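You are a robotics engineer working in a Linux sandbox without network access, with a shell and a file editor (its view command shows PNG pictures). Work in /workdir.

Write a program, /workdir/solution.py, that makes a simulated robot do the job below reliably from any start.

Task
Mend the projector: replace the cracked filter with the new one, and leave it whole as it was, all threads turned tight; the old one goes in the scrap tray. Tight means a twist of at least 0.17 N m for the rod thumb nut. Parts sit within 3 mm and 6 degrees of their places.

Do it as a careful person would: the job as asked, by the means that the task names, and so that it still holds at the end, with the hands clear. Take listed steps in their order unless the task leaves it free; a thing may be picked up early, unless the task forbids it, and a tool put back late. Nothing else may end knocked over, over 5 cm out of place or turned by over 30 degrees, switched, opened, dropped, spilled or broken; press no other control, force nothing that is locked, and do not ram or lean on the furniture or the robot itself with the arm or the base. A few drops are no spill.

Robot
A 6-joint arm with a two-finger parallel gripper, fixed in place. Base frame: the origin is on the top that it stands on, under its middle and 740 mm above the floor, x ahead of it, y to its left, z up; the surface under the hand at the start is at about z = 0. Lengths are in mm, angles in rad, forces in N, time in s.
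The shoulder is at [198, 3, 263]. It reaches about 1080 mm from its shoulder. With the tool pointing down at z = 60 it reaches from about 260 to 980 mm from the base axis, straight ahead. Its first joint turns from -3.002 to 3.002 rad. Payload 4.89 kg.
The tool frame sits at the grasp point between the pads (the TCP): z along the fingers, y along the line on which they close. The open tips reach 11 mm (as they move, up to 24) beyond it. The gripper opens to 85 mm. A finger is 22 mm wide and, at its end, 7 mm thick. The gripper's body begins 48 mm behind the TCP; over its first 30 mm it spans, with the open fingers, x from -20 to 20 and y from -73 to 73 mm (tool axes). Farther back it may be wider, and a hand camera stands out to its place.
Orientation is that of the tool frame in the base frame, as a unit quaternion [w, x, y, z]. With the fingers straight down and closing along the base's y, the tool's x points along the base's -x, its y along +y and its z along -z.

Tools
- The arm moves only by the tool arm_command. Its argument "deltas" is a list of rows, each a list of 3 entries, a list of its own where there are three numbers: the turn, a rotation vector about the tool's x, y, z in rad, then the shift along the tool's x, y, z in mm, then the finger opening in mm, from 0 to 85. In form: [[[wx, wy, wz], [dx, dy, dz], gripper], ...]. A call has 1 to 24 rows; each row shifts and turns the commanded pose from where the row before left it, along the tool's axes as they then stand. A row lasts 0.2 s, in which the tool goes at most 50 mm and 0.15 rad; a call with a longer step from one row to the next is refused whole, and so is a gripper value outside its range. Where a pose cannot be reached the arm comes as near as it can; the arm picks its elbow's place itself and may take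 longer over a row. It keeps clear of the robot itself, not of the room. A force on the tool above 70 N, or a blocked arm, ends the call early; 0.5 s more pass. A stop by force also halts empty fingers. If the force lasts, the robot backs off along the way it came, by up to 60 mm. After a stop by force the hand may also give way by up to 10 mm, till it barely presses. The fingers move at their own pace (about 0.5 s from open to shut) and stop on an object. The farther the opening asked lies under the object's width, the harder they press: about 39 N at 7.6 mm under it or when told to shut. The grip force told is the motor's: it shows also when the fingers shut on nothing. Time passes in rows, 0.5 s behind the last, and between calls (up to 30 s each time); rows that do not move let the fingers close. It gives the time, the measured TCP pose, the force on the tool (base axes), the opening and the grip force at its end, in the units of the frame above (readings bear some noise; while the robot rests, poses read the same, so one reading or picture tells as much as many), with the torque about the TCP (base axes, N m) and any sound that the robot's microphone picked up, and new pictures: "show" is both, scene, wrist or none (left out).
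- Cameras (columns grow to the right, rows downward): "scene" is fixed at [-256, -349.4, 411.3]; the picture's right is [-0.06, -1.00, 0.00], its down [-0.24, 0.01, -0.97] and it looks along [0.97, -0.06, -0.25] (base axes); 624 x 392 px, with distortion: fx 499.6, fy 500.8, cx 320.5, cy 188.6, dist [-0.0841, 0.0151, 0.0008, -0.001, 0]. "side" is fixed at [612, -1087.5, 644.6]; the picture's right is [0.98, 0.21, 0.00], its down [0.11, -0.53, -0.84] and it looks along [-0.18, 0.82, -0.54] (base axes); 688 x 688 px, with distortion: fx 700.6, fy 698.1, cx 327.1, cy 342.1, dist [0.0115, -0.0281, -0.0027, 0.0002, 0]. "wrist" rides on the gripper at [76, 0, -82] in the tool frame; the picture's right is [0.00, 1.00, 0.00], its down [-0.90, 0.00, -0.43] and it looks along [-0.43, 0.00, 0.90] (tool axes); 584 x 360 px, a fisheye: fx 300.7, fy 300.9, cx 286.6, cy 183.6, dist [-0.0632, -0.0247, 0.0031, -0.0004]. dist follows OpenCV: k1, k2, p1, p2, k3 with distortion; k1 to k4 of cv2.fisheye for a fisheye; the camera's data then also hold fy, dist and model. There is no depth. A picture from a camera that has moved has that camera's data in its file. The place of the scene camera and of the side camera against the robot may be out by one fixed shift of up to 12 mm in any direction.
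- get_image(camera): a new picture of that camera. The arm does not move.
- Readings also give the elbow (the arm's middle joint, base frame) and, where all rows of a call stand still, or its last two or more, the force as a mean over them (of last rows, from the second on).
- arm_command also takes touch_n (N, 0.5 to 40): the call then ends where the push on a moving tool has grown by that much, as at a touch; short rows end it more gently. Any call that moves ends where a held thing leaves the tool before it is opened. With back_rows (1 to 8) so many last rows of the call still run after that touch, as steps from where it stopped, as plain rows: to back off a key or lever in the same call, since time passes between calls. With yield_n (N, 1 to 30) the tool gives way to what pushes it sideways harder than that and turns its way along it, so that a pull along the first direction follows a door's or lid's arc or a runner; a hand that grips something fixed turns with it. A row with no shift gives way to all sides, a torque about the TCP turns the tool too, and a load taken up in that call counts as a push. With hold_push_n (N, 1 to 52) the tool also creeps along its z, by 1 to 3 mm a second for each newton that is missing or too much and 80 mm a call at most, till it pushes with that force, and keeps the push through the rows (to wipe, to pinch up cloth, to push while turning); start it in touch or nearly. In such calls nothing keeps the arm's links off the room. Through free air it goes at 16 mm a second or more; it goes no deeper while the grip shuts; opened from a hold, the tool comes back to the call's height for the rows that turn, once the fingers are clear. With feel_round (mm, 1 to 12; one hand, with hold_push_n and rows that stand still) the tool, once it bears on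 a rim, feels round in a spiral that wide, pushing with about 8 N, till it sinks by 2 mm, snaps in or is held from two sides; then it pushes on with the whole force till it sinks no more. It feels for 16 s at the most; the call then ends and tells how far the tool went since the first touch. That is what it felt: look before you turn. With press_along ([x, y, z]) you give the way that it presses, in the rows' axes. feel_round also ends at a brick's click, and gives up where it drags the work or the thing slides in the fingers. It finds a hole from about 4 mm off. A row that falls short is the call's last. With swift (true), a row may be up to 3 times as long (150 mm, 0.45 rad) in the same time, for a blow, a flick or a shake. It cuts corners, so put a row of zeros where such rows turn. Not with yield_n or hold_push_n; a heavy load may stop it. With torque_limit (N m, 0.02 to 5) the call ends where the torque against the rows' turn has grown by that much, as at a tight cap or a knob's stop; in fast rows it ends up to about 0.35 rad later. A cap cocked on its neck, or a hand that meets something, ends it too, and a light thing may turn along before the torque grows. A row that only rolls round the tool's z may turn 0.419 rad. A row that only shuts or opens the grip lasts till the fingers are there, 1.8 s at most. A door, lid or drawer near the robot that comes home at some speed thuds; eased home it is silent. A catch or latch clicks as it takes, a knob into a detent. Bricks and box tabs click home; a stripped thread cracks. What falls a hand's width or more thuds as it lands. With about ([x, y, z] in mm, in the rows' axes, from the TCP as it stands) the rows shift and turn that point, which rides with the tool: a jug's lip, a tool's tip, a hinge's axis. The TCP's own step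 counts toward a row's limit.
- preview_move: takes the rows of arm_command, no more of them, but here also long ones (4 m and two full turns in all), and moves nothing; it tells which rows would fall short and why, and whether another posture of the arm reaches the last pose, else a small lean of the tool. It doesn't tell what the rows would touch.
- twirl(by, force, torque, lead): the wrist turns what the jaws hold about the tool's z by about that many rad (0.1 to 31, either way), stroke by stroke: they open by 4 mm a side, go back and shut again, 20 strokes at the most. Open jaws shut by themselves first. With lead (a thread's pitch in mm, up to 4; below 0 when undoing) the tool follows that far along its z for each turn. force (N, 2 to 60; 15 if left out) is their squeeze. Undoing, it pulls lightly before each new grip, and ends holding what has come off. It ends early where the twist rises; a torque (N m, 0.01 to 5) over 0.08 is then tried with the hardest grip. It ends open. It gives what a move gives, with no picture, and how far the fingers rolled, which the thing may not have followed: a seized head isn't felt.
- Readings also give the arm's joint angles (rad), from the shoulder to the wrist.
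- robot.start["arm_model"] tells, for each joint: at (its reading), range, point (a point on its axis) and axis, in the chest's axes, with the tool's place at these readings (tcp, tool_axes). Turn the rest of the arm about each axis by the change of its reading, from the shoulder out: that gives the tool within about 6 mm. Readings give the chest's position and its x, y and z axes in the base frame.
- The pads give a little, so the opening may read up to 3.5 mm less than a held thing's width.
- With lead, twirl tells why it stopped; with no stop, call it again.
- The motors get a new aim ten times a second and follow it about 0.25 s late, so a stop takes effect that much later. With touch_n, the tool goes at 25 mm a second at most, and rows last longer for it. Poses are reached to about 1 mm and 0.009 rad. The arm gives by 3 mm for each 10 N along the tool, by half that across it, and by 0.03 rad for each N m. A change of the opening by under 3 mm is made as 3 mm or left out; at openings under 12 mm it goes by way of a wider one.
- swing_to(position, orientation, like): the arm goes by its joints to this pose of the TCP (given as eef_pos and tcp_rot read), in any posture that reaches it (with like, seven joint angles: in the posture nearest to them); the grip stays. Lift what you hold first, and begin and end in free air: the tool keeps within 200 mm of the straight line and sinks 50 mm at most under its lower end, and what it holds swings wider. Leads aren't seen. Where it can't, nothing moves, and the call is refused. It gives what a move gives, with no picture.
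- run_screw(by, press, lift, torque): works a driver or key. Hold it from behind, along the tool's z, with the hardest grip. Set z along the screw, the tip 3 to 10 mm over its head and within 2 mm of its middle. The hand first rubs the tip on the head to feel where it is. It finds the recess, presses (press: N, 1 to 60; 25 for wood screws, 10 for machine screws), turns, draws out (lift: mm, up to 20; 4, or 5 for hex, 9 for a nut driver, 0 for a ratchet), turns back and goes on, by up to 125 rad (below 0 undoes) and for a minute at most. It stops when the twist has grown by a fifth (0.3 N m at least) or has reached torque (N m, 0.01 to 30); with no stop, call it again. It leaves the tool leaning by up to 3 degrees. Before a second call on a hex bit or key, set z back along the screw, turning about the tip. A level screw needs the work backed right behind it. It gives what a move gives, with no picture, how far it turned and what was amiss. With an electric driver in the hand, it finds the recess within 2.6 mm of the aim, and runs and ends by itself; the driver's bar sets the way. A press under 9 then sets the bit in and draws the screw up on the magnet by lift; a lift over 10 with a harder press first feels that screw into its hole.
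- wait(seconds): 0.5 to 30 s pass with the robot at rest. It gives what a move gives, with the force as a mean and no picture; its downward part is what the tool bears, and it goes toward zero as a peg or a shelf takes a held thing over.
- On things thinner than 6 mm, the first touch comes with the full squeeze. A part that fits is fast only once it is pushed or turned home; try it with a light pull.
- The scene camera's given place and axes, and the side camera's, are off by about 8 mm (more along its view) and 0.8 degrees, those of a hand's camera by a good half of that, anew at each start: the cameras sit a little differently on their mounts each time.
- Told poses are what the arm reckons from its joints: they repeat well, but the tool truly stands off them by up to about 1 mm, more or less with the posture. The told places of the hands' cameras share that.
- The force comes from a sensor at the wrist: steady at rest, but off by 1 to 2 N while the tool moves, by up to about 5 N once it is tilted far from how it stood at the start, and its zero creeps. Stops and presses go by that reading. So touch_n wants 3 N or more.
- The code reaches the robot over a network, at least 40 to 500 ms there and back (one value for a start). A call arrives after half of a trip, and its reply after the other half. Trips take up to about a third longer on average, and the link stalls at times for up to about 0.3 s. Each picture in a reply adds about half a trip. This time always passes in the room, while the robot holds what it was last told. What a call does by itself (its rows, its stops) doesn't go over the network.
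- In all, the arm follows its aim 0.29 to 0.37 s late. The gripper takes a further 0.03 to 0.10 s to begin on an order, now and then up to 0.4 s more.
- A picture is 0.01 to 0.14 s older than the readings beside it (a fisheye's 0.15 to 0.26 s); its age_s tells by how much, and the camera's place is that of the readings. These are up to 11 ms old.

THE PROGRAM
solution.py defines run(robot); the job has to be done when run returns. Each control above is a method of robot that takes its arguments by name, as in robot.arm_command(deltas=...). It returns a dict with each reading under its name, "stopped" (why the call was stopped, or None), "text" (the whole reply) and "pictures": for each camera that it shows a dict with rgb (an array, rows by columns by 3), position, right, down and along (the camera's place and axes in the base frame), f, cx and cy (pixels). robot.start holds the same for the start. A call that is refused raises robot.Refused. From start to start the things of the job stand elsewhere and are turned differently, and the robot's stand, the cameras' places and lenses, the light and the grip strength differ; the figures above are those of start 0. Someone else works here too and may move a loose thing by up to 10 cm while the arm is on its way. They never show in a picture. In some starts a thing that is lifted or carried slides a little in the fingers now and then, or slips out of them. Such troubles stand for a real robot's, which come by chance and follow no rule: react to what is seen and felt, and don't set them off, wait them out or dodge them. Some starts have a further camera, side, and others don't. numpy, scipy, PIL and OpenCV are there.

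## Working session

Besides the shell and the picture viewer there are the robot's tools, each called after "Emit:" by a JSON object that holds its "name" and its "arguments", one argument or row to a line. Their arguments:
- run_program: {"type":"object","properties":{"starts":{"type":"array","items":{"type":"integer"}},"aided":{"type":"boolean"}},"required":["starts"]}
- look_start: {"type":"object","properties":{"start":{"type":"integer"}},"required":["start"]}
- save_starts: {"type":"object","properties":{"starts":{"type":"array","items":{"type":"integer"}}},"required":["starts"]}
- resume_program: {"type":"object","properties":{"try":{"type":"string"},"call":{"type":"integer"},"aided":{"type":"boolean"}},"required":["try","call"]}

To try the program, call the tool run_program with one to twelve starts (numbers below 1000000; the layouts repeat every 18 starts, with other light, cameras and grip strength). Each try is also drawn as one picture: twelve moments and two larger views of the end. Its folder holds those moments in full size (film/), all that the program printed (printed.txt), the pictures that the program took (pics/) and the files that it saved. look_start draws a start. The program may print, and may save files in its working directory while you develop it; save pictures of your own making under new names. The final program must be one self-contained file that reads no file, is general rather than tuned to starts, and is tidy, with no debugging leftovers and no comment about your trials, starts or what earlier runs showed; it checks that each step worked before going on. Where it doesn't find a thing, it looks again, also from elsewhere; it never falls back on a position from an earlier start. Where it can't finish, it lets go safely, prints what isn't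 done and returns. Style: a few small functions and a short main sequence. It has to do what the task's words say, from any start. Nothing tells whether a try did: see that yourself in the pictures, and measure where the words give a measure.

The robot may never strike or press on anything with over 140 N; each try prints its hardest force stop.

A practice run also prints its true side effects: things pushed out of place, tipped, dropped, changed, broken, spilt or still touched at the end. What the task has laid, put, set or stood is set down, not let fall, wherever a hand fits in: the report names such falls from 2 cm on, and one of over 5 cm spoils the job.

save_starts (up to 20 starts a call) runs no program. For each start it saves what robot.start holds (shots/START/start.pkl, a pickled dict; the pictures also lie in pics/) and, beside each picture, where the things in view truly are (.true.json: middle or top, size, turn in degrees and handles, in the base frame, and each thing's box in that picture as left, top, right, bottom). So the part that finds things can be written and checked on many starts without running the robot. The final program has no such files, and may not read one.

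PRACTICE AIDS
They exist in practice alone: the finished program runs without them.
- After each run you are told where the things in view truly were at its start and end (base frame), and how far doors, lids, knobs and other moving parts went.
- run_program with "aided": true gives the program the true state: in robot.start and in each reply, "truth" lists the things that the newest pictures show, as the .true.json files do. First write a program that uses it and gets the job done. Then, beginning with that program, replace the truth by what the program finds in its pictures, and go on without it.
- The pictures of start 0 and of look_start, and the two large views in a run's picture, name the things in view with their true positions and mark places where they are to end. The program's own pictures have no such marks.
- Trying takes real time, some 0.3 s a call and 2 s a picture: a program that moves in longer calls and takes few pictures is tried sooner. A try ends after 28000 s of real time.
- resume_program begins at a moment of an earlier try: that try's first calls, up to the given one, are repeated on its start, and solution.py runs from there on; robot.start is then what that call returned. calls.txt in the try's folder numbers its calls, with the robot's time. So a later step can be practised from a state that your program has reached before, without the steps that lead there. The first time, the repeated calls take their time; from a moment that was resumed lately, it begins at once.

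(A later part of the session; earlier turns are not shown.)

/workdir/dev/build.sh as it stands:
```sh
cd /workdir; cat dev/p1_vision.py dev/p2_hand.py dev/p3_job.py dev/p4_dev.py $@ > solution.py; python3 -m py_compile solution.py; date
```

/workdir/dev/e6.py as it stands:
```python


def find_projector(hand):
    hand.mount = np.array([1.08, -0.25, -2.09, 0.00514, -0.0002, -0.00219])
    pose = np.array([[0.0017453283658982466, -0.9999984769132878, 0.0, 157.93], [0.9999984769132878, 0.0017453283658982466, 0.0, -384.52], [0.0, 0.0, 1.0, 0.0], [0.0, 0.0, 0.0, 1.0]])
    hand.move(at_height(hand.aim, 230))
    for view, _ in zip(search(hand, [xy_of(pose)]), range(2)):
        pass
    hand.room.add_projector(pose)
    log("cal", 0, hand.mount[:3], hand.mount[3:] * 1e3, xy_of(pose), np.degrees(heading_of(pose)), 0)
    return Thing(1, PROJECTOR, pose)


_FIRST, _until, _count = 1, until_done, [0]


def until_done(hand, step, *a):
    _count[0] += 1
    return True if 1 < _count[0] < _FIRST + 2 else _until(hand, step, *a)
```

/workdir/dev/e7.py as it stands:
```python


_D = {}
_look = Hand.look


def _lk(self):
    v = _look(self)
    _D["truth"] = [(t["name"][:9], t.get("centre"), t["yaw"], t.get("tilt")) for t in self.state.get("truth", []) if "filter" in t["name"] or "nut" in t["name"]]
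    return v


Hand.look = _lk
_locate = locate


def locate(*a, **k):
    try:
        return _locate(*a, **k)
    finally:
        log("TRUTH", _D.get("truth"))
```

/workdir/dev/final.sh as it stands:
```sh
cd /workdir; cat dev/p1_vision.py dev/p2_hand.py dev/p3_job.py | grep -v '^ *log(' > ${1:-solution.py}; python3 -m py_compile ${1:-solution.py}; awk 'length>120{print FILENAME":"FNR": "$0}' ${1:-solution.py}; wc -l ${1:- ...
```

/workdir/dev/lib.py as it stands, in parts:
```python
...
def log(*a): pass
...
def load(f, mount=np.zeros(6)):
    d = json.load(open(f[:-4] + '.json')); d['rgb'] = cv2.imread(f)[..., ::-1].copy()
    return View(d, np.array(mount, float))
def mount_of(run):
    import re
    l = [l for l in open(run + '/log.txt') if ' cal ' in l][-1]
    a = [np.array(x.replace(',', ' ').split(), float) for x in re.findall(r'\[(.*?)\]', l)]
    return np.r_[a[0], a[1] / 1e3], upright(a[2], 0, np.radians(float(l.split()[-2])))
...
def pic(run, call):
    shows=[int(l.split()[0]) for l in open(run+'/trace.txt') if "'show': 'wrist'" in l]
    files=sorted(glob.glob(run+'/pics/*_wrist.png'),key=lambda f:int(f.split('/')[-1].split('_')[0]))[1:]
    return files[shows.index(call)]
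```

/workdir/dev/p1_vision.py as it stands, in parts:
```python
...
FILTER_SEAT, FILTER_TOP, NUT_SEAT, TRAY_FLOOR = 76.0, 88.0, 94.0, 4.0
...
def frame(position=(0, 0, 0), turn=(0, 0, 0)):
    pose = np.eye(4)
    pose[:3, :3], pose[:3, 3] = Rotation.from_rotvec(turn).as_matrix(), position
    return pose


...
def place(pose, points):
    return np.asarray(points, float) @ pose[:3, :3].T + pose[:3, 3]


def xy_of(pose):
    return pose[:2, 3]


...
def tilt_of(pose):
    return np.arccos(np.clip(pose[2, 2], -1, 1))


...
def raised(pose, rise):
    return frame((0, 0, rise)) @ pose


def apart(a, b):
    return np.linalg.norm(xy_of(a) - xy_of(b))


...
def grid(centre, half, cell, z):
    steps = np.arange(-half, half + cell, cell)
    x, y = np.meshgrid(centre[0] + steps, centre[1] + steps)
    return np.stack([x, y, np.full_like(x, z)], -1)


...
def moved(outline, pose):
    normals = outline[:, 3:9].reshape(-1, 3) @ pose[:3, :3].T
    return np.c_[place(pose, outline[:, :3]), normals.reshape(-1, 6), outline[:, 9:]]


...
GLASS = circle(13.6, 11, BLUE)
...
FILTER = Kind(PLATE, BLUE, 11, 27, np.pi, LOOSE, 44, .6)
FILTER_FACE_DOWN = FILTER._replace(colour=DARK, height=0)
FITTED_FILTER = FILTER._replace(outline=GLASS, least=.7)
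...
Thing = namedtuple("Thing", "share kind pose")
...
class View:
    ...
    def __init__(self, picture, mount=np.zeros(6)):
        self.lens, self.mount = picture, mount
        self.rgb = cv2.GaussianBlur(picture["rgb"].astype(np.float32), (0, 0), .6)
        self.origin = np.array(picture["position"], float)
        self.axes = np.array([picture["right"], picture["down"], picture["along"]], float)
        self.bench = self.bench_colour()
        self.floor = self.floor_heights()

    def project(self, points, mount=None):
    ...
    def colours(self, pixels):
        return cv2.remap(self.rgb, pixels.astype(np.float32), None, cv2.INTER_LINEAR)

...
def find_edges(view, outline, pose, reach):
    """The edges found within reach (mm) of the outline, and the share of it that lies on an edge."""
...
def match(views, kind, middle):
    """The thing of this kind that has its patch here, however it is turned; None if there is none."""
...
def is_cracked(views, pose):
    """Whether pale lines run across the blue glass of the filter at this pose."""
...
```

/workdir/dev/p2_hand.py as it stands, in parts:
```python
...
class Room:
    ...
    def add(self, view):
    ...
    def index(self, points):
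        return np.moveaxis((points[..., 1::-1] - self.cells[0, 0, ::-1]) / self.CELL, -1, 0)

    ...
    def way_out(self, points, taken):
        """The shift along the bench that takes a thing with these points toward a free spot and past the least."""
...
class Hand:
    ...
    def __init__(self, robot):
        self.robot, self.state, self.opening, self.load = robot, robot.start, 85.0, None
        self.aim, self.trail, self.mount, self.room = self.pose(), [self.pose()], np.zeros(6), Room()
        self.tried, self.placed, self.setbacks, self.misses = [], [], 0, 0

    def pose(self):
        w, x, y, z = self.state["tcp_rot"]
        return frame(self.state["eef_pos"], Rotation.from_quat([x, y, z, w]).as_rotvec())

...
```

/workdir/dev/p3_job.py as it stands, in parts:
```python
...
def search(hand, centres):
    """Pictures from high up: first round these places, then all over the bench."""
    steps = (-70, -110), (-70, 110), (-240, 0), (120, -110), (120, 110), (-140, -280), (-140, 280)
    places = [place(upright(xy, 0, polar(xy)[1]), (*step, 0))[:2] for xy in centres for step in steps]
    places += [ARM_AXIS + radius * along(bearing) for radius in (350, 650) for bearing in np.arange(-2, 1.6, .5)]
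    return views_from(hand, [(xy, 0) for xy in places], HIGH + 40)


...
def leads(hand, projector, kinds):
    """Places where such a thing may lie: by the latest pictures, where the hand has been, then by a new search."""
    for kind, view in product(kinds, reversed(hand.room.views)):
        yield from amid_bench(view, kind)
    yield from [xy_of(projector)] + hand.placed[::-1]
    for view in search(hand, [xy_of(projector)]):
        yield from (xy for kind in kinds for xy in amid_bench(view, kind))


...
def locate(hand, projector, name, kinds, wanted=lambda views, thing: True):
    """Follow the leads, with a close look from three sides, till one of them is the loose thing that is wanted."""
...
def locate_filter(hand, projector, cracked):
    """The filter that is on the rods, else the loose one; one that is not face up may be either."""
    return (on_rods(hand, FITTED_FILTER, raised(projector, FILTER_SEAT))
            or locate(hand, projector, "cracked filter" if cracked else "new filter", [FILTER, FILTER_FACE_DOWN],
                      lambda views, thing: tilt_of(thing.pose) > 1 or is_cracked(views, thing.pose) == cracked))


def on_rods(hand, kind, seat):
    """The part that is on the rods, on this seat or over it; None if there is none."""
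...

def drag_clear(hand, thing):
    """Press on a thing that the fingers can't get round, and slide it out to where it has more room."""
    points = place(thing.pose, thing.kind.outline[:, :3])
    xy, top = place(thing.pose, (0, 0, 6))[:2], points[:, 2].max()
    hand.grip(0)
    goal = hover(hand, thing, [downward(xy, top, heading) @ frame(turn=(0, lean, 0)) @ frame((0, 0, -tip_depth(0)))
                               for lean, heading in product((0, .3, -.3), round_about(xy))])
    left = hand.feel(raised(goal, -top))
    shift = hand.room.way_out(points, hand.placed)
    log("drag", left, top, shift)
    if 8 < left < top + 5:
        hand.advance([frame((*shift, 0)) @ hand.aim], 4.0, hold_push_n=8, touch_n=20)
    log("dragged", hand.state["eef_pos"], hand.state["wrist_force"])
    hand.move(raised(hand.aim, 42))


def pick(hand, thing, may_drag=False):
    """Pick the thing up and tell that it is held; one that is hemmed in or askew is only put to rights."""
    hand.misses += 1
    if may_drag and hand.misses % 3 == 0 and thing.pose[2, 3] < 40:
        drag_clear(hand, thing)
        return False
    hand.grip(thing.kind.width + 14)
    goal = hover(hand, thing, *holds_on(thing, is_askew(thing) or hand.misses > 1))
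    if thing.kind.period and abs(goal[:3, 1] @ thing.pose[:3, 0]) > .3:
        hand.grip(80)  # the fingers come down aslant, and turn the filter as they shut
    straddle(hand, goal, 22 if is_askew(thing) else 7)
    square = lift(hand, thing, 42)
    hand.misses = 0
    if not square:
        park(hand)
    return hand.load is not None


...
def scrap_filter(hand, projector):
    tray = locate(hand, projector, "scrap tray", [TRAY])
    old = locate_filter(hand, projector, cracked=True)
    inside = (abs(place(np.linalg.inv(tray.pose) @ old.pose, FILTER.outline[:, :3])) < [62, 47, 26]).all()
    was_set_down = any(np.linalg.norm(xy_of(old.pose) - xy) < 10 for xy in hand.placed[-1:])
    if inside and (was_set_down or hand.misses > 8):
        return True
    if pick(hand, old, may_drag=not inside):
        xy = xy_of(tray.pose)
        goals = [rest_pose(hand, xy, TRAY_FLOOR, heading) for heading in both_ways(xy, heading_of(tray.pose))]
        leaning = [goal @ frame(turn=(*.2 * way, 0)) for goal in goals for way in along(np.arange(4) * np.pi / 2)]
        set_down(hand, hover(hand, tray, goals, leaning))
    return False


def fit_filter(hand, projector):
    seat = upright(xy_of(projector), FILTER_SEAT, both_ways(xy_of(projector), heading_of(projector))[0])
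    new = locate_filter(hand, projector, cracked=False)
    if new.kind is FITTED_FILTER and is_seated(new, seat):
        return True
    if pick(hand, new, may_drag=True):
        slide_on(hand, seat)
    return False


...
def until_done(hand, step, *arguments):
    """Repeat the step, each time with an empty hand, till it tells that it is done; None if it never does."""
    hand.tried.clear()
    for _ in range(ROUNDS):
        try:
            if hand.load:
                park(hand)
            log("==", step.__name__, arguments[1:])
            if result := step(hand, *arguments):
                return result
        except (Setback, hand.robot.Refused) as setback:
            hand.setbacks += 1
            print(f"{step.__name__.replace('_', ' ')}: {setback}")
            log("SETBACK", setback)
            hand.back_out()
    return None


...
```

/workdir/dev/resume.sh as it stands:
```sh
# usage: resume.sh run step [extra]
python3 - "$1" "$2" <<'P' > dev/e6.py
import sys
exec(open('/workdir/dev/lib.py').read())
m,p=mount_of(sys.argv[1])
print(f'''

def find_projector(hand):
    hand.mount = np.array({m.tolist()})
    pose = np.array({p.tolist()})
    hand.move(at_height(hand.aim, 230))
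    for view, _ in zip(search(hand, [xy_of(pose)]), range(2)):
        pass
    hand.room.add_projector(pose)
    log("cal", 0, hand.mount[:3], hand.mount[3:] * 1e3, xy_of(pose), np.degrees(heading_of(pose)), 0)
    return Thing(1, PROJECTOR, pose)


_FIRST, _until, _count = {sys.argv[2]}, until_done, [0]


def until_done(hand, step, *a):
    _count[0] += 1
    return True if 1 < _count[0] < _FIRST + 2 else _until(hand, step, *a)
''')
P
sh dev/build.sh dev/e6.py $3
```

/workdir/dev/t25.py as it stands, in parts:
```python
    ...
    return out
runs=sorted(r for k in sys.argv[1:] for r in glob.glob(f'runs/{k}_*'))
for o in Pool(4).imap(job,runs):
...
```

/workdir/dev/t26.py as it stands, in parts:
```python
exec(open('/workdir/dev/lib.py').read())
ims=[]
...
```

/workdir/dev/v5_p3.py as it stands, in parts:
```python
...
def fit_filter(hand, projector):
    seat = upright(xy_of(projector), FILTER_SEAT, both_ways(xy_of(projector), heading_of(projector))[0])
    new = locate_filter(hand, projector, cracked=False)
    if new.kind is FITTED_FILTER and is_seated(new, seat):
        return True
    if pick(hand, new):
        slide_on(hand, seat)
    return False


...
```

```bash
cd /workdir; export OMP_NUM_THREADS=1; python3 - <<'P'
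def sub(f,a,b):
    s=open(f).read(); assert s.count(a)==1,(f,a,s.count(a)); open(f,'w').write(s.replace(a,b))
V,H,J='dev/p1_vision.py','dev/p2_hand.py','dev/p3_job.py'
sub(H,'''        self.tried, self.placed, self.setbacks, self.misses = [], [], 0, 0''','''        self.tried, self.placed, self.scrapped, self.setbacks, self.misses = [], [], [], 0, 0''')
sub(J,'''    for view in search(hand, [xy_of(projector)]):
''','''    for view in islice(search(hand, [xy_of(projector)]), 7):
''')
sub(J,'''    """The filter that is on the rods, else the loose one; one that is not face up may be either."""
    return (on_rods(hand, FITTED_FILTER, raised(projector, FILTER_SEAT))
            or locate(hand, projector, "cracked filter" if cracked else "new filter", [FILTER, FILTER_FACE_DOWN],
                      lambda views, thing: tilt_of(thing.pose) > 1 or is_cracked(views, thing.pose) == cracked))
''','''    """The filter that is on the rods, else the loose one; one whose glass can't be judged is the one that fell."""
    def wanted(views, thing):
        if tilt_of(thing.pose) < 1:
            return is_cracked(views, thing.pose) == cracked
        return all(apart(thing.pose, pose) > 30 for pose in hand.scrapped)

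    name = "cracked filter" if cracked else "new filter"
    return (on_rods(hand, FITTED_FILTER, raised(projector, FILTER_SEAT))
            or locate(hand, projector, name, [FILTER, FILTER_FACE_DOWN], wanted))


def either_way_up(thing):
    """The same filter, with its back taken for its face if that is uppermost."""
    flip = frame((0, 0, NUT_SEAT - FILTER_SEAT), (np.pi, 0, 0)) if tilt_of(thing.pose) > 2 else frame()
    return Thing(thing.share, thing.kind._replace(outline=moved(thing.kind.outline, flip)), thing.pose @ flip)
''')
sub(J,'''def drag_clear(hand, thing):
    """Press on a thing that the fingers can't get round, and slide it out to where it has more room."""''','''def drag_clear(hand, thing, clearing):
    """Press on a filter that the fingers can't get round, and slide it to the clearing, or else to a free side."""''')
sub(J,'''    shift = hand.room.way_out(points, hand.placed)
''','''    shift = hand.room.way_out(points, hand.placed) if clearing is None else clearing - xy
''')
sub(J,'''def pick(hand, thing, may_drag=False):''','''def pick(hand, thing, clearing=None):''')
sub(J,'''    if may_drag and hand.misses % 3 == 0 and thing.pose[2, 3] < 40:
        drag_clear(hand, thing)''','''    if thing.kind.period and hand.misses % 3 == 0 and thing.pose[2, 3] < 40:
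        drag_clear(hand, thing, clearing)''')
sub(J,'''    old = locate_filter(hand, projector, cracked=True)
''','''    old = either_way_up(locate_filter(hand, projector, cracked=True))
''')
sub(J,'''    if inside and (was_set_down or hand.misses > 8):
        return True
    if pick(hand, old, may_drag=not inside):
        xy = xy_of(tray.pose)
''','''    if inside and (was_set_down or hand.misses > 7):
        hand.scrapped.append(old.pose)
        return True
    xy = xy_of(tray.pose)
    if pick(hand, old, xy if inside else None):
''')
sub(J,'''    was_set_down = any(np.linalg.norm(xy_of(old.pose) - xy) < 10 for xy in hand.placed[-1:])''','''    was_set_down = any(np.linalg.norm(xy_of(old.pose) - last) < 10 for last in hand.placed[-1:])''')
sub(J,'''    if pick(hand, new, may_drag=True):''','''    if pick(hand, new):''')
sub(J,'''    hand.tried.clear()
''','''    hand.tried, hand.misses = [], 0
''')
P
grep -v "costs\|PREVIEW\|travel" runs/034_start233/log.txt | sed 's/array//g' | cut -c1-230 | awk '/scrap_filter/{f=1} f' | grep "seen cr\|SETB\|DROP\|straddle\|hover\|seen scrap" | head -40;  sh dev/resume.sh runs/034_start222 2 dev/e7.py
```

```text
#110 572s seen scrap tray TRAY [656.88 208.05   0.  ] [  0.   178.62] 0.82 lead [656.48 206.92]
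#123 598s hover 1.0 [ 0.03 -0.04  0.14] [633.35 108.05 100.1 ] [-179.97    0.  ]
#128 606s straddle 0.2 [-0.35 -0.25  0.2 ]
#132 613s INDUCED DROP [655.3, 197.6, 125.0]
#132 613s SETBACK the part slipped out of the fingers
#143 635s seen scrap tray TRAY [656.36 208.18   0.  ] [  0.   178.62] 0.89 lead [656.02 213.37]
#161 683s seen cracked filter FILTER [930.66 161.11  -0.18] [ 0.49 28.62] 1.0 lead [930.   160.99]
#161 683s seen cracked filter FILTER [930.66 161.11  -0.18] [ 0.49 28.62] 1.0 lead [930.   160.99]
#171 710s seen cracked filter FILTER [651.41 183.25  12.99] [23.56 -1.44] 0.94 lead [651.82 195.22]
#176 723s hover 0.92 [-0.13 -0.05  0.14] [631.46 186.95  28.32] [178.56   0.  ]
#182 732s straddle 14.48 [-0.26  0.75 14.48]
#185 737s SETBACK the part could not be lifted
#196 763s seen scrap tray TRAY [656.22 214.18   0.  ] [  0.   179.77] 0.91 lead [655.4 211.7]
#214 809s seen cracked filter FILTER [930.61 160.94  -0.34] [ 0.49 28.68] 0.99 lead [931.36 160.87]
#225 843s seen cracked filter FILTER [647.41 196.98   4.1 ] [  0.32 178.04] 0.99 lead [648.56 199.38]
#230 856s hover 0.97 [ 0.47 -0.08 -0.66] [627.38 197.65  28.3 ] [178.04   0.  ]
#236 865s straddle 12.6 [-0.48 -0.55 12.6 ]
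#237 866s SETBACK the fingers met something
#247 888s seen scrap tray TRAY [656.29 213.95   0.  ] [  0.   179.76] 0.85 lead [657.12 207.9 ]
#265 933s seen cracked filter FILTER [930.73 160.94  -0.31] [ 0.44 28.68] 0.99 lead [930.25 160.88]
#265 933s seen cracked filter FILTER [930.73 160.94  -0.31] [ 0.44 28.68] 0.99 lead [930.25 160.88]
#276 968s seen cracked filter FILTER [647.58 196.92   4.04] [  0.33 177.97] 0.98 lead [647.81 199.03]
#281 982s hover 0.97 [ 0.43 -0.02 -0.7 ] [647.57 196.87  28.34] [177.97   0.  ]
#287 991s straddle 12.16 [ 0.43  0.23 12.16]
#288 993s SETBACK the fingers met something
#298 1013s seen scrap tray TRAY [655.98 213.86   0.  ] [  0.   179.65] 1.0 lead [656.54 208.73]
#316 1061s seen cracked filter FILTER [930.72 161.04  -0.48] [ 0.52 28.69] 0.99 lead [930.08 161.03]
#316 1061s seen cracked filter FILTER [930.72 161.04  -0.48] [ 0.53 28.69] 0.99 lead [930.08 161.03]
#325 1086s seen cracked filter FILTER [647.57 196.85   3.84] [  0.46 178.01] 0.99 lead [647.89 198.91]
#330 1100s hover 0.98 [ 0.31  0.03 -0.51] [667.53 196.1   28.21] [178.01   0.  ]
#336 1109s straddle 12.09 [-0.13 -0.3  12.09]
#337 1111s SETBACK the fingers met something
#348 1138s seen scrap tray TRAY [656.36 213.87   0.  ] [  0.  179.7] 0.91 lead [661.91 227.94]
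#366 1183s seen cracked filter FILTER [930.72 161.    -0.43] [ 0.36 28.72] 0.99 lead [931.45 161.08]
#377 1219s seen cracked filter FILTER [647.96 196.92   3.61] [ 0.52 -2.09] 0.99 lead [648.82 199.08]
#382 1231s hover 0.98 [ 0.35 -0.21 -0.01] [627.91 197.61  27.75] [177.91   0.  ]
#385 1237s straddle 13.15 [-0.01  0.69 13.15]
#386 1238s SETBACK the fingers met something
#396 1260s seen scrap tray TRAY [657.07 213.99   0.  ] [  0.   179.59] 0.9 lead [659.41 208.66]
#414 1306s seen cracked filter FILTER [930.64 161.17  -0.19] [ 0.56 28.7 ] 0.99 lead [930.65 161.26]
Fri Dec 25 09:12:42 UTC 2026
```

Emit:
{"name": "resume_program", "arguments": {
  "try": "034_start222",
  "call": 130,
  "aided": true
}}

```text
start 222: the program ran to its end; ended at 1901 s after 388 calls; force stops 0; side effects: none; picture: runs/035_start222/film.png
truly, at the start (base frame, mm): grating plate middle [524.0, -300.0, 49.0], turned -45.0 degrees; lens plate middle [524.0, -300.0, 67.0], turned -45.0 degrees; new filter middle [592.0, -248.0, 9.0], turned 146.0 degrees; rod thumb nut middle [500.0, -276.0, 102.0], turned -45.0 degrees; rod thumb nut middle [548.0, -324.0, 102.0], turned -45.0 degrees; cracked filter middle [524.0, -300.0, 85.0], turned -45.0 degrees; scrap tray top [676.0, -375.0, 4.0], turned -45.0 degrees; projector leaflet middle [728.0, -150.0, 133.0], turned -43.0 degrees; red plug middle [407.0, -14.0, 8.0], turned -45.0 degrees; scrap tray middle [676.0, -375.0, 11.0], turned -45.0 degrees; green plug middle [375.0, 20.0, 8.0], turned -45.0 degrees
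truly, at the end (base frame, mm): grating plate middle [524.0, -300.0, 49.0], turned -45.0 degrees; lens plate middle [524.0, -300.0, 67.0], turned -45.0 degrees; new filter middle [524.0, -301.0, 85.0], turned 135.0 degrees; rod thumb nut middle [548.0, -324.0, 101.0], turned -143.0 degrees; rod thumb nut middle [500.0, -276.0, 101.0], turned -113.0 degrees; cracked filter middle [675.0, -379.0, 13.0], turned 134.0 degrees; scrap tray top [673.0, -379.0, 4.0], turned -46.0 degrees; projector leaflet middle [728.0, -150.0, 133.0], turned -43.0 degrees; scrap tray middle [673.0, -379.0, 11.0], turned -46.0 degrees; red plug middle [407.0, -14.0, 8.0], turned -45.0 degrees; green plug middle [375.0, 20.0, 8.0], turned -45.0 degrees; yellow plug middle [342.0, 53.0, 8.0], turned -45.0 degrees
The projector is mended.
```

```bash
cd /workdir; export OMP_NUM_THREADS=1; grep -v "costs\|PREVIEW\|travel\|TRUTH" runs/035_start222/log.txt | sed 's/array//g' | cut -c1-170 | head -50; sh dev/resume.sh runs/034_start233 2 dev/e7.py
```

```text
#0 0s == find_projector []
#10 708s cal 0 [ 0.78 -1.23  7.24] [-7.93 -3.71  2.36] [ 524.33 -300.39] 134.94 0
#10 708s == scrap_filter []
#20 747s seen scrap tray TRAY [ 674.6  -377.34    0.  ] [  0.   134.19] 1.0 lead [ 676.54 -380.16]
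#29 770s on rods FITTED_FILTER 3 [[1.0, ([ -0.11,   0.02, -19.01])]]
#38 788s seen cracked filter FILTER [ 592.79 -247.9     0.12] [  0.29 145.87] 0.98 lead [ 593.61 -247.91]
#47 814s seen cracked filter FILTER [ 592.68 -247.99    0.2 ] [  0.46 145.84] 0.99 lead [ 544.15 -313.44]
#56 839s seen cracked filter FILTER [ 592.72 -247.87    0.24] [  0.15 145.91] 0.98 lead [ 515.61 -248.58]
#65 878s seen cracked filter FILTER_FACE_DOWN [ 672.54 -380.2    21.42] [178.97 118.14] 0.9 lead [ 692.65 -384.  ]
#70 888s hover 0.92 [-0.04 -0.16  0.17] [ 672.7  -380.12   27.72] [118.14   0.  ]
#72 893s straddle 0.28 [-0.7  -0.28  0.28]
#73 894s grip 44.0 28.9 [-0.4, 0.2, 0.5]
#78 902s hover 0.62 [-0.47 -1.79 -0.65] [ 674.23 -377.7    28.57] [134.19   0.11]
#80 907s set down -0.57 [674.5, -378.1, 28.0] 0.11
#82 909s == scrap_filter []
#91 925s seen scrap tray TRAY [ 673.44 -378.98    0.  ] [  0.   134.35] 0.84 lead [ 674.59 -380.8 ]
#100 947s on rods FITTED_FILTER 3 [[0.99, ([ -0.04,  -0.05, -19.12])]]
#109 965s seen cracked filter FILTER [ 592.76 -247.85    0.08] [  0.2  145.92] 0.98 lead [ 593.37 -247.64]
#118 991s seen cracked filter FILTER [ 592.73 -247.95    0.01] [  0.1  146.01] 0.99 lead [ 543.89 -314.53]
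#127 1024s seen cracked filter FILTER_FACE_DOWN [ 675.52 -378.44   21.62] [179.41 -46.19] 0.86 lead [ 698.08 -383.63]
#127 1024s == fit_filter []
#136 1047s on rods FITTED_FILTER 3 [[1.0, ([  0.  ,  -0.11, -19.27])]]
#145 1064s seen new filter FILTER [ 592.66 -247.78    0.41] [  0.22 145.87] 0.97 lead [ 593.52 -247.89]
#150 1080s hover 0.9 [ 0.43 -0.35 -0.92] [ 592.65 -247.81   24.71] [145.87   0.  ]
#154 1086s straddle 0.31 [ 0.35  0.21 -0.31]
#155 1087s grip 44.0 28.0 [0.5, 0.1, 0.6]
#159 1094s in hand [ 0.88  0.47 23.98] -0.14 0.81 was [ 0.24 -0.18 24.08]
#163 1100s slide on 0.41 [-0.02  0.13] [0.4, 0.7, 0.9]
#165 1103s == fit_filter []
#174 1117s on rods FITTED_FILTER 3 [[1.0, ([ 0.15, -0.35, -0.03])]]
#174 1117s == fit_nut [-34.0]
#183 1132s on rods NUT 3 [[0.15, ([-4.57,  2.84, 12.31])]]
#192 1155s seen nut NUT [ 414.88 -188.08    0.14] [1.43 0.  ] 0.99 lead [ 414.83 -186.67]
#196 1162s hover 1.0 [ 0.27  0.31 -0.63] [ 414.84 -187.89   26.48] [167.12   0.  ]
#198 1166s straddle 0.42 [ 0.26 -0.01  0.42]
#199 1167s grip 24.5 29.1 [0.5, 0.5, 0.7]
#203 1175s in hand [ 0.28  0.15 26.88] -0.13 0.94 was [ 0.08  0.04 26.66]
#206 1179s slide on 0.12 [-0.1  -0.14] [0.1, 0.3, 0.7]
#208 1182s == fit_nut [-34.0]
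#217 1194s on rods NUT 3 [[0.85, ([-0.02,  0.01,  5.95])]]
#222 1203s straddle 0.71 [-0.95  0.06  0.71]
#223 1268s twirl None 18.33 [547.2, -324.1, 124.2]
#224 1332s twirl None 15.71 [547.1, -325.4, 120.5]
#225 1369s twirl the twist at the wrist rose to the torque asked for 4.22 [549.5, -325.7, 118.2]
#226 1382s twirl the twist at the wrist rose to the torque asked for 0.0 [550.2, -326.8, 118.2]
#237 1398s on rods NUT 3 [[0.98, ([ 0.03,  0.  , -0.03])]]
#237 1398s == fit_nut [34.0]
#246 1412s on rods NUT 3 [[0.15, ([-3.86,  2.2 , 13.69])]]
#255 1431s seen nut NUT [ 483.63 -392.67   15.2 ] [179.17 107.98] 0.98 lead [ 483.66 -392.  ]
#259 1439s hover 0.77 [ 2.02  0.23 -1.46] [ 473.55 -394.91   28.34] [-167.38   34.38]
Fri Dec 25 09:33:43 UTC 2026
```

Emit:
{"name": "resume_program", "arguments": {
  "try": "034_start233",
  "call": 186,
  "aided": true
}}

```text
start 233: the program ran to its end; ended at 2623 s after 614 calls; force stops 0; side effects: filter worn was dropped, not set down; picture: runs/036_start233/film.png
truly, at the start (base frame, mm): grating plate middle [633.0, 109.0, 49.0], turned 0.0 degrees; lens plate middle [633.0, 109.0, 67.0], turned 0.0 degrees; new filter middle [931.0, 162.0, 9.0], turned -151.0 degrees; rod thumb nut middle [599.0, 109.0, 102.0], turned 0.0 degrees; rod thumb nut middle [667.0, 109.0, 102.0], turned 0.0 degrees; cracked filter middle [633.0, 109.0, 85.0], turned 0.0 degrees; scrap tray top [656.0, 209.0, 4.0], turned 179.0 degrees; red plug middle [348.0, 228.0, 8.0], turned 0.0 degrees; scrap tray middle [656.0, 209.0, 11.0], turned 179.0 degrees; projector leaflet middle [648.0, 405.0, 133.0], turned 2.0 degrees; green plug middle [301.0, 230.0, 8.0], turned 0.0 degrees; yellow plug middle [254.0, 230.0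, 8.0], turned 0.0 degrees
truly, at the end (base frame, mm): grating plate middle [633.0, 109.0, 49.0], turned 0.0 degrees; lens plate middle [634.0, 108.0, 67.0], turned 0.0 degrees; new filter middle [634.0, 109.0, 85.0], turned 180.0 degrees; rod thumb nut middle [599.0, 109.0, 101.0], turned 3.0 degrees; rod thumb nut middle [667.0, 109.0, 101.0], turned 3.0 degrees; cracked filter middle [665.0, 230.0, 13.0], turned -2.0 degrees; scrap tray top [673.0, 246.0, 4.0], turned 179.0 degrees; scrap tray middle [673.0, 246.0, 11.0], turned 179.0 degrees; projector leaflet middle [648.0, 405.0, 133.0], turned 2.0 degrees; red plug middle [348.0, 228.0, 8.0], turned 0.0 degrees; green plug middle [301.0, 230.0, 8.0], turned 0.0 degrees; yellow plug middle [254.0, 230.0, 8.0], turned 0.0 degrees
scrap filter: the fingers met something
scrap filter: the fingers met something
scrap filter: the fingers met something
scrap filter: the fingers met something
scrap filter: the fingers met something
scrap filter: the fingers met something
The projector is mended.
```

```bash
cd /workdir; export OMP_NUM_THREADS=1; python3 - <<'P'
def sub(f,a,b):
    s=open(f).read(); assert s.count(a)==1,(f,a,s.count(a)); open(f,'w').write(s.replace(a,b))
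V,H,J='dev/p1_vision.py','dev/p2_hand.py','dev/p3_job.py'
sub(J,'''def drag_clear(hand, thing, clearing):
    """Press on a filter that the fingers can't get round, and slide it to the clearing, or else to a free side."""''','''def drag_clear(hand, thing):
    """Press on a thing that the fingers can't get round, and slide it out to where it has more room."""''')
sub(J,''' if clearing is None else clearing - xy
''','''
''')
sub(J,'''def pick(hand, thing, clearing=None):''','''def pick(hand, thing, may_drag=False):''')
sub(J,'''    if thing.kind.period and hand.misses % 3 == 0 and thing.pose[2, 3] < 40:
        drag_clear(hand, thing, clearing)''','''    if may_drag and hand.misses % 3 == 0 and thing.pose[2, 3] < 40:
        drag_clear(hand, thing)''')
sub(J,'''    xy = xy_of(tray.pose)
    if pick(hand, old, xy if inside else None):
''','''    if pick(hand, old, may_drag=not inside):
        xy = xy_of(tray.pose)
''')
sub(J,'''    if pick(hand, new):''','''    if pick(hand, new, may_drag=True):''')
P
for s in 231 228; do echo == $s; grep -v "costs\|PREVIEW\|travel" runs/034_start$s/log.txt | sed 's/array//g' | cut -c1-150 | awk '/scrap_filter/{f=1} /fit_filter/{f=0} f' | grep "seen cr\|SETB\|DROP\|straddle\|seen scrap\|drag \|grip" | grep -v "\[33[2-5]\.[0-9]* *-\(33[01]\|51[678]\)" | head -48; done
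```

```text
== 231
#110 670s seen scrap tray TRAY [ 500.21 -199.49    0.  ] [  0.   134.95] 0.75 lead [ 505.07 -199.35]
#128 710s straddle 0.37 [-0.04 -0.18  0.37]
#129 712s grip 44.1 37.7 [0.2, 1.0, 0.6]
#132 718s INDUCED DROP [456.7, -177.8, 149.0]
#132 718s SETBACK the part slipped out of the fingers
#142 742s seen scrap tray TRAY [ 525.07 -199.49    0.  ] [  0.   122.72] 0.78 lead [ 502.3  -215.28]
#160 790s seen cracked filter FILTER [ 518.57 -203.83    3.81] [  0.63 135.04] 0.99 lead [ 521.52 -203.8 ]
#172 815s straddle 7.29 [0.38 0.3  7.29]
#173 816s SETBACK the fingers met something
#185 855s seen scrap tray TRAY [ 524.11 -200.      0.  ] [  0.  122.8] 0.95 lead [ 527.54 -200.63]
#203 904s seen cracked filter FILTER [ 517.61 -204.48    3.76] [  0.52 135.14] 0.98 lead [ 520.9  -207.16]
#214 926s straddle 7.19 [-0.25  0.06  7.19]
#215 928s SETBACK the fingers met something
#228 973s seen scrap tray TRAY [ 524.3  -200.69    0.  ] [  0.   122.93] 0.89 lead [ 525.87 -200.92]
#247 1024s seen cracked filter FILTER [ 517.75 -204.89    4.21] [  0.48 135.21] 0.99 lead [ 521.15 -205.31]
#266 1075s seen cracked filter FILTER [ 332.37 -330.45   -0.07] [ 0.57 40.23] 0.94 lead [ 332.22 -331.22]
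#266 1075s seen cracked filter FILTER [ 332.37 -330.45   -0.07] [ 0.57 40.23] 0.94 lead [ 332.22 -331.22]
#266 1075s seen cracked filter FILTER [ 332.37 -330.45   -0.07] [ 0.57 40.23] 0.94 lead [ 332.22 -331.22]
#313 1177s seen cracked filter FILTER [ 517.51 -204.83    3.9 ] [  0.34 135.28] 0.99 lead [ 527.61 -153.63]
#321 1203s straddle 6.79 [ 0.47 -0.25  6.79]
#322 1205s grip 0.0 33.3 [1.3, 2.3, 13.4]
#324 1208s SETBACK the part could not be lifted
#336 1254s seen scrap tray TRAY [ 527.55 -201.81    0.  ] [  0.   125.56] 0.77 lead [ 527.05 -201.48]
#354 1302s seen cracked filter FILTER [ 517.53 -211.09    3.89] [  0.18 138.22] 0.98 lead [ 520.65 -211.12]
#365 1324s straddle 12.71 [-0.03 -0.48 12.71]
#366 1325s SETBACK the fingers met something
#377 1352s seen scrap tray TRAY [ 527.73 -201.98    0.  ] [  0.   125.49] 0.91 lead [ 527.18 -202.85]
#395 1404s seen cracked filter FILTER [ 517.5  -211.33    4.02] [  0.45 138.25] 0.98 lead [ 521.1  -212.17]
#403 1418s straddle 12.43 [ 0.1  -0.39 12.43]
#404 1420s SETBACK the fingers met something
#414 1444s seen scrap tray TRAY [ 527.51 -201.98    0.  ] [  0.   125.63] 0.88 lead [ 529.15 -202.01]
#432 1492s seen cracked filter FILTER [ 517.6  -211.55    4.13] [  0.45 138.35] 0.98 lead [ 521.1  -212.36]
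#441 1515s seen cracked filter FILTER [ 332.46 -330.61   -0.41] [ 0.67 40.14] 0.98 lead [ 331.9 -331.8]
#441 1515s seen cracked filter FILTER [ 332.46 -330.61   -0.41] [ 0.66 40.14] 0.98 lead [ 331.9 -331.8]
#441 1515s seen cracked filter FILTER [ 332.46 -330.61   -0.41] [ 0.67 40.14] 0.98 lead [ 331.9 -331.8]
#486 1613s seen cracked filter FILTER [ 517.19 -211.43    4.18] [  0.67 138.25] 0.99 lead [ 544.45 -107.55]
#497 1643s straddle 12.09 [ 0.57 -0.92 12.09]
#498 1644s SETBACK the fingers met something
#510 1680s seen scrap tray TRAY [ 527.44 -202.5     0.  ] [  0.   125.71] 0.78 lead [ 529.9  -205.98]
#528 1729s seen cracked filter FILTER [ 517.4  -211.98    3.89] [  0.23 138.34] 0.98 lead [ 520.82 -212.22]
#539 1750s straddle 12.71 [-0.    0.11 12.71]
#540 1752s SETBACK the fingers met something
#551 1778s seen scrap tray TRAY [ 527.11 -201.86    0.  ] [  0.   125.48] 0.92 lead [ 526.65 -203.31]
#569 1827s seen cracked filter FILTER [ 517.08 -211.27    4.03] [  0.78 138.25] 0.98 lead [ 520.61 -212.74]
#579 1846s straddle 12.63 [ 0.25 -0.11 12.63]
#580 1847s SETBACK the fingers met something
#590 1871s seen scrap tray TRAY [ 526.93 -202.28    0.  ] [  0.   125.57] 0.86 lead [ 527.86 -201.82]
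#608 1920s seen cracked filter FILTER [ 516.92 -211.76    3.78] [  0.22 138.12] 0.98 lead [ 520.25 -211.98]
== 228
#117 637s seen scrap tray TRAY [ 228.03 -801.76    0.  ] [ 0.   74.85] 1.0 lead [ 229.99 -805.1 ]
#133 673s straddle 0.52 [ 0.14 -0.17 -0.52]
#134 674s grip 43.9 27.5 [0.9, -0.2, 0.8]
#137 679s INDUCED DROP [246.1, -713.5, 122.4]
#137 679s SETBACK the part slipped out of the fingers
#147 704s seen scrap tray TRAY [ 228.08 -801.72    0.  ] [ 0.   74.85] 0.99 lead [ 229.54 -805.15]
#165 748s seen cracked filter FILTER [ 257.   -696.62   -0.15] [ 0.14 77.02] 0.98 lead [ 257.03 -696.67]
#173 764s straddle 0.05 [ 0.1  -0.2   0.05]
#174 766s grip 43.9 28.7 [-0.4, -0.7, 0.4]
#177 771s INDUCED DROP [227.7, -801.8, 65.7]
#177 771s SETBACK the part slipped out of the fingers
#187 790s seen scrap tray TRAY [ 228.29 -801.24    0.  ] [ 0.   74.78] 0.7 lead [ 229.39 -804.66]
#205 836s seen cracked filter FILTER [ 241.75 -762.59   16.31] [17.2  75.28] 0.94 lead [ 245.   -778.95]
#211 848s straddle 0.46 [-0.36  0.59  0.46]
#212 850s grip 43.9 32.3 [-0.1, -0.7, -0.1]
#228 883s seen scrap tray TRAY [ 228.2  -801.22    0.  ] [ 0.   74.82] 0.84 lead [ 220.23 -817.3 ]
#246 928s seen cracked filter FILTER [ 335.28 -516.91   -0.28] [  0.63 146.37] 0.99 lead [ 334.59 -517.08]
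#255 951s seen cracked filter FILTER [ 335.26 -516.83   -0.7 ] [  0.18 146.32] 1.0 lead [ 280.28 -591.93]
#264 978s seen cracked filter FILTER [ 109.15 -715.62   -0.34] [ 0.08 83.58] 0.99 lead [ 108.75 -716.  ]
#271 992s straddle 0.74 [-0.07 -0.29  0.74]
#272 993s grip 43.9 27.6 [-1.1, -0.6, 0.7]
#275 999s INDUCED DROP [228.3, -801.4, 71.0]
#275 999s SETBACK the part slipped out of the fingers
#285 1020s seen scrap tray TRAY [ 228.73 -799.65    0.  ] [ 0.   73.51] 0.66 lead [ 245.75 -776.83]
#303 1065s seen cracked filter FILTER [ 220.3  -782.66    3.47] [ 0.22 64.27] 0.99 lead [ 221.25 -785.86]
#311 1080s straddle 13.43 [ 0.01 -0.17 13.43]
#312 1082s SETBACK the fingers met something
#322 1102s seen scrap tray TRAY [ 229.19 -800.02    0.  ] [ 0.   73.51] 0.94 lead [ 224.72 -797.29]
#340 1148s seen cracked filter FILTER [ 220.33 -782.94    3.71] [ 0.17 64.36] 0.98 lead [ 221.3  -785.62]
#347 1161s straddle 13.19 [ 0.5  -0.06 13.19]
#348 1162s SETBACK the fingers met something
#358 1182s seen scrap tray TRAY [ 228.85 -800.33    0.  ] [ 0.   73.46] 0.75 lead [ 228.69 -798.86]
#376 1227s seen cracked filter FILTER [ 220.15 -783.3     3.67] [ 0.23 64.18] 0.99 lead [ 220.85 -786.82]
#386 1244s straddle 12.98 [ 0.53  0.19 12.98]
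#387 1246s SETBACK the fingers met something
#397 1265s seen scrap tray TRAY [ 228.78 -800.3     0.  ] [ 0.   73.49] 1.0 lead [ 227.44 -800.59]
#415 1311s seen cracked filter FILTER [ 220.32 -783.67    3.53] [ 0.24 64.18] 0.99 lead [ 220.98 -786.53]
#422 1324s straddle 13.13 [-0.49 -0.55 13.13]
#423 1325s SETBACK the fingers met something
#433 1344s seen scrap tray TRAY [ 229.06 -800.61    0.  ] [ 0.   73.45] 0.92 lead [ 228.26 -798.67]
#451 1391s seen cracked filter FILTER [ 220.34 -783.84    3.5 ] [ 0.13 64.27] 0.98 lead [ 220.78 -786.47]
#460 1407s straddle 13.09 [ 0.    0.12 13.09]
#461 1408s SETBACK the fingers met something
#471 1430s seen scrap tray TRAY [ 228.64 -801.14    0.  ] [ 0.   73.51] 0.92 lead [ 222.69 -800.81]
#489 1475s seen cracked filter FILTER [ 220.13 -784.23    3.83] [ 0.27 64.21] 0.99 lead [ 220.48 -787.9 ]
#496 1490s straddle 12.93 [-0.07 -0.59 12.93]
#497 1491s SETBACK the fingers met something
#507 1510s seen scrap tray TRAY [ 228.64 -801.4     0.  ] [ 0.   73.49] 0.98 lead [ 229.73 -800.3 ]
```

```bash
cd /workdir; export OMP_NUM_THREADS=1; cat > dev/t27.py <<'P'
exec(open('/workdir/dev/lib.py').read())
import sys,re,ast,pickle
out=[]
for run in sorted(r for k in sys.argv[1:] for r in glob.glob(f'runs/{k}_*')):
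    try: m,p=mount_of(run)
    except Exception: continue
    shows=[int(x.split()[0]) for x in open(run+'/trace.txt') if "'show': 'wrist'" in x]
    files=sorted(glob.glob(run+'/pics/*_wrist.png'),key=lambda f:int(f.split('/')[-1].split('_')[0]))[1:]
    truth={}; last=None
    for x in open(run+'/trace.txt'):
        if x.startswith('   truth'): truth[last]=ast.literal_eval(x[9:])
        else: last=int(x.split()[0])
    seen=set(); n={True:0,False:0}
    for l in open(run+'/log.txt'):
        g=re.match(r'#(\d+) .*seen \w+ filter FILTER \[(.*?)\] \[(.*?)\]',l)
        if not g: continue
        call=int(g[1]); pos=np.array(g[2].split(),float); tilt,head=np.array(g[3].split(),float)
        if tilt>3 or (call,round(pos[0],-1)) in seen: continue
        seen.add((call,round(pos[0],-1)))
        calls=[c for c in shows if c<=call][-3:]
        if shows.index(calls[-1])>=len(files): continue
        T=[t for c in calls for t in truth.get(c,[]) if 'filter' in t[0] and t[1] and np.hypot(*(np.array(t[1][:2])-pos[:2]))<10]
        if not T: continue
        cr=T[0][0].startswith('cr'); n[cr]+=1
        if n[cr]>(12 if cr else 6): continue
        pose=frame(pos,(0,0,np.radians(head))); rec=[]
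        for c in calls:
            v=load(files[shows.index(c)],m); pts=grid((0,0),11.5,.5,11)
            rec.append((find_edges(v,GLASS,pose,0)[1],v.colours(v.project(place(pose,pts))),np.linalg.norm(v.origin-pos),np.degrees(np.arccos((v.origin-pos)[2]/np.linalg.norm(v.origin-pos)))))
        out.append((run[5:],call,cr,rec))
    print(run,len(out),flush=True)
pickle.dump(out,open('dev/cr.pkl','wb'))
P
timeout 570 python3 dev/t27.py 034 029 | tail -1
cat > dev/t28.py <<'P'
import pickle,numpy as np,cv2
from scipy import ndimage
out=pickle.load(open('/workdir/dev/cr.pkl','rb'))
s=np.arange(-11.5,12,.5); X,Y=np.meshgrid(s,s); R=np.hypot(X,Y)
def score(im):
    red,_,blue=np.moveaxis(im,-1,0)
    return np.percentile((ndimage.white_tophat(ndimage.gaussian_filter(red,1.5),11)/blue.mean())[R<10],90)
rows=[(score(max(rec,key=lambda r:r[0])[1]),cr,run,call,[(round(r[0],2),round(float(score(r[1])),3),int(r[2]),int(r[3])) for r in rec],rec) for run,call,cr,rec in out]
C=sorted([r for r in rows if r[1]],key=lambda r:r[0]); N=sorted([r for r in rows if not r[1]],key=lambda r:-r[0])
print(len(C),len(N))
for r in C[:10]+N[:8]: print(round(r[0],3),*r[1:5])
ims=[np.hstack([cv2.resize(np.clip(x[1][...,::-1]*1.5,0,255).astype(np.uint8),(140,140)) for x in r[5]]) for r in C[:6]+N[:6]]
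cv2.imwrite('/workdir/dev/cr.png',np.hstack([np.vstack(ims[:6]),np.vstack(ims[6:])]))
P
python3 dev/t28.py | sed 's/np.float64//g; s/np.float32//g'
```

```text
runs/034_start233 218
116 102
0.038 True 029_start213 488 [((1.0), 0.038, 227, 33), ((1.0), 0.426, 202, 21), ((1.0), 0.377, 193, 22)]
0.044 True 034_start231 247 [((1.0), 0.044, 241, 31), ((1.0), 0.438, 208, 20), ((1.0), 0.404, 193, 22)]
0.072 True 034_start231 313 [((1.0), 0.072, 238, 35), ((1.0), 0.389, 209, 31), ((1.0), 0.386, 205, 29)]
0.106 True 029_start213 585 [((1.0), 0.106, 193, 23), ((1.0), 0.378, 193, 22), ((1.0), 0.379, 193, 22)]
0.111 True 034_start225 509 [((1.0), 0.111, 194, 22), ((1.0), 0.365, 192, 22), ((1.0), 0.344, 194, 22)]
0.115 True 029_start210 355 [((1.0), 0.115, 193, 22), ((1.0), 0.4, 193, 22), ((1.0), 0.347, 194, 23)]
0.124 True 034_start225 414 [((1.0), 0.124, 193, 22), ((1.0), 0.318, 192, 22), ((1.0), 0.338, 194, 23)]
0.13 True 034_start225 550 [((1.0), 0.13, 193, 22), ((1.0), 0.327, 193, 22), ((1.0), 0.339, 193, 23)]
0.131 True 029_start206 214 [((1.0), 0.131, 194, 22), ((1.0), 0.38, 193, 22), ((1.0), 0.4, 194, 23)]
0.133 True 034_start221 231 [((1.0), 0.133, 197, 22), ((1.0), 0.414, 198, 22), ((1.0), 0.37, 198, 23)]
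0.035 False 029_start204 177 [((1.0), 0.035, 216, 15), ((0.0), nan, 204, 26), ((1.0), 0.024, 254, 44)]
0.023 False 029_start203 152 [((1.0), 0.023, 198, 22), ((1.0), 0.019, 198, 22), ((1.0), 0.018, 198, 22)]
0.02 False 029_start203 271 [((1.0), 0.02, 198, 22), ((1.0), 0.021, 198, 22), ((1.0), 0.021, 198, 22)]
0.02 False 029_start203 466 [((0.98), 0.021, 200, 22), ((1.0), 0.02, 198, 22), ((1.0), 0.017, 199, 22)]
0.02 False 029_start210 248 [((1.0), 0.02, 185, 8), ((1.0), 0.0, 184, 6), ((1.0), 0.008, 186, 10)]
0.019 False 029_start209 223 [((1.0), 0.019, 233, 31), ((1.0), 0.019, 198, 22), ((1.0), 0.018, 209, 29)]
0.018 False 029_start203 207 [((1.0), 0.018, 198, 22), ((1.0), 0.021, 198, 22), ((1.0), 0.019, 198, 22)]
0.017 False 029_start209 185 [((1.0), 0.017, 221, 30), ((1.0), 0.015, 220, 34), ((1.0), 0.016, 197, 22)]/workdir/dev/t28.py:7: RuntimeWarning: invalid value encountered in divide
  return np.percentile((ndimage.white_tophat(ndimage.gaussian_filter(red,1.5),11)/blue.mean())[R<10],90)
```

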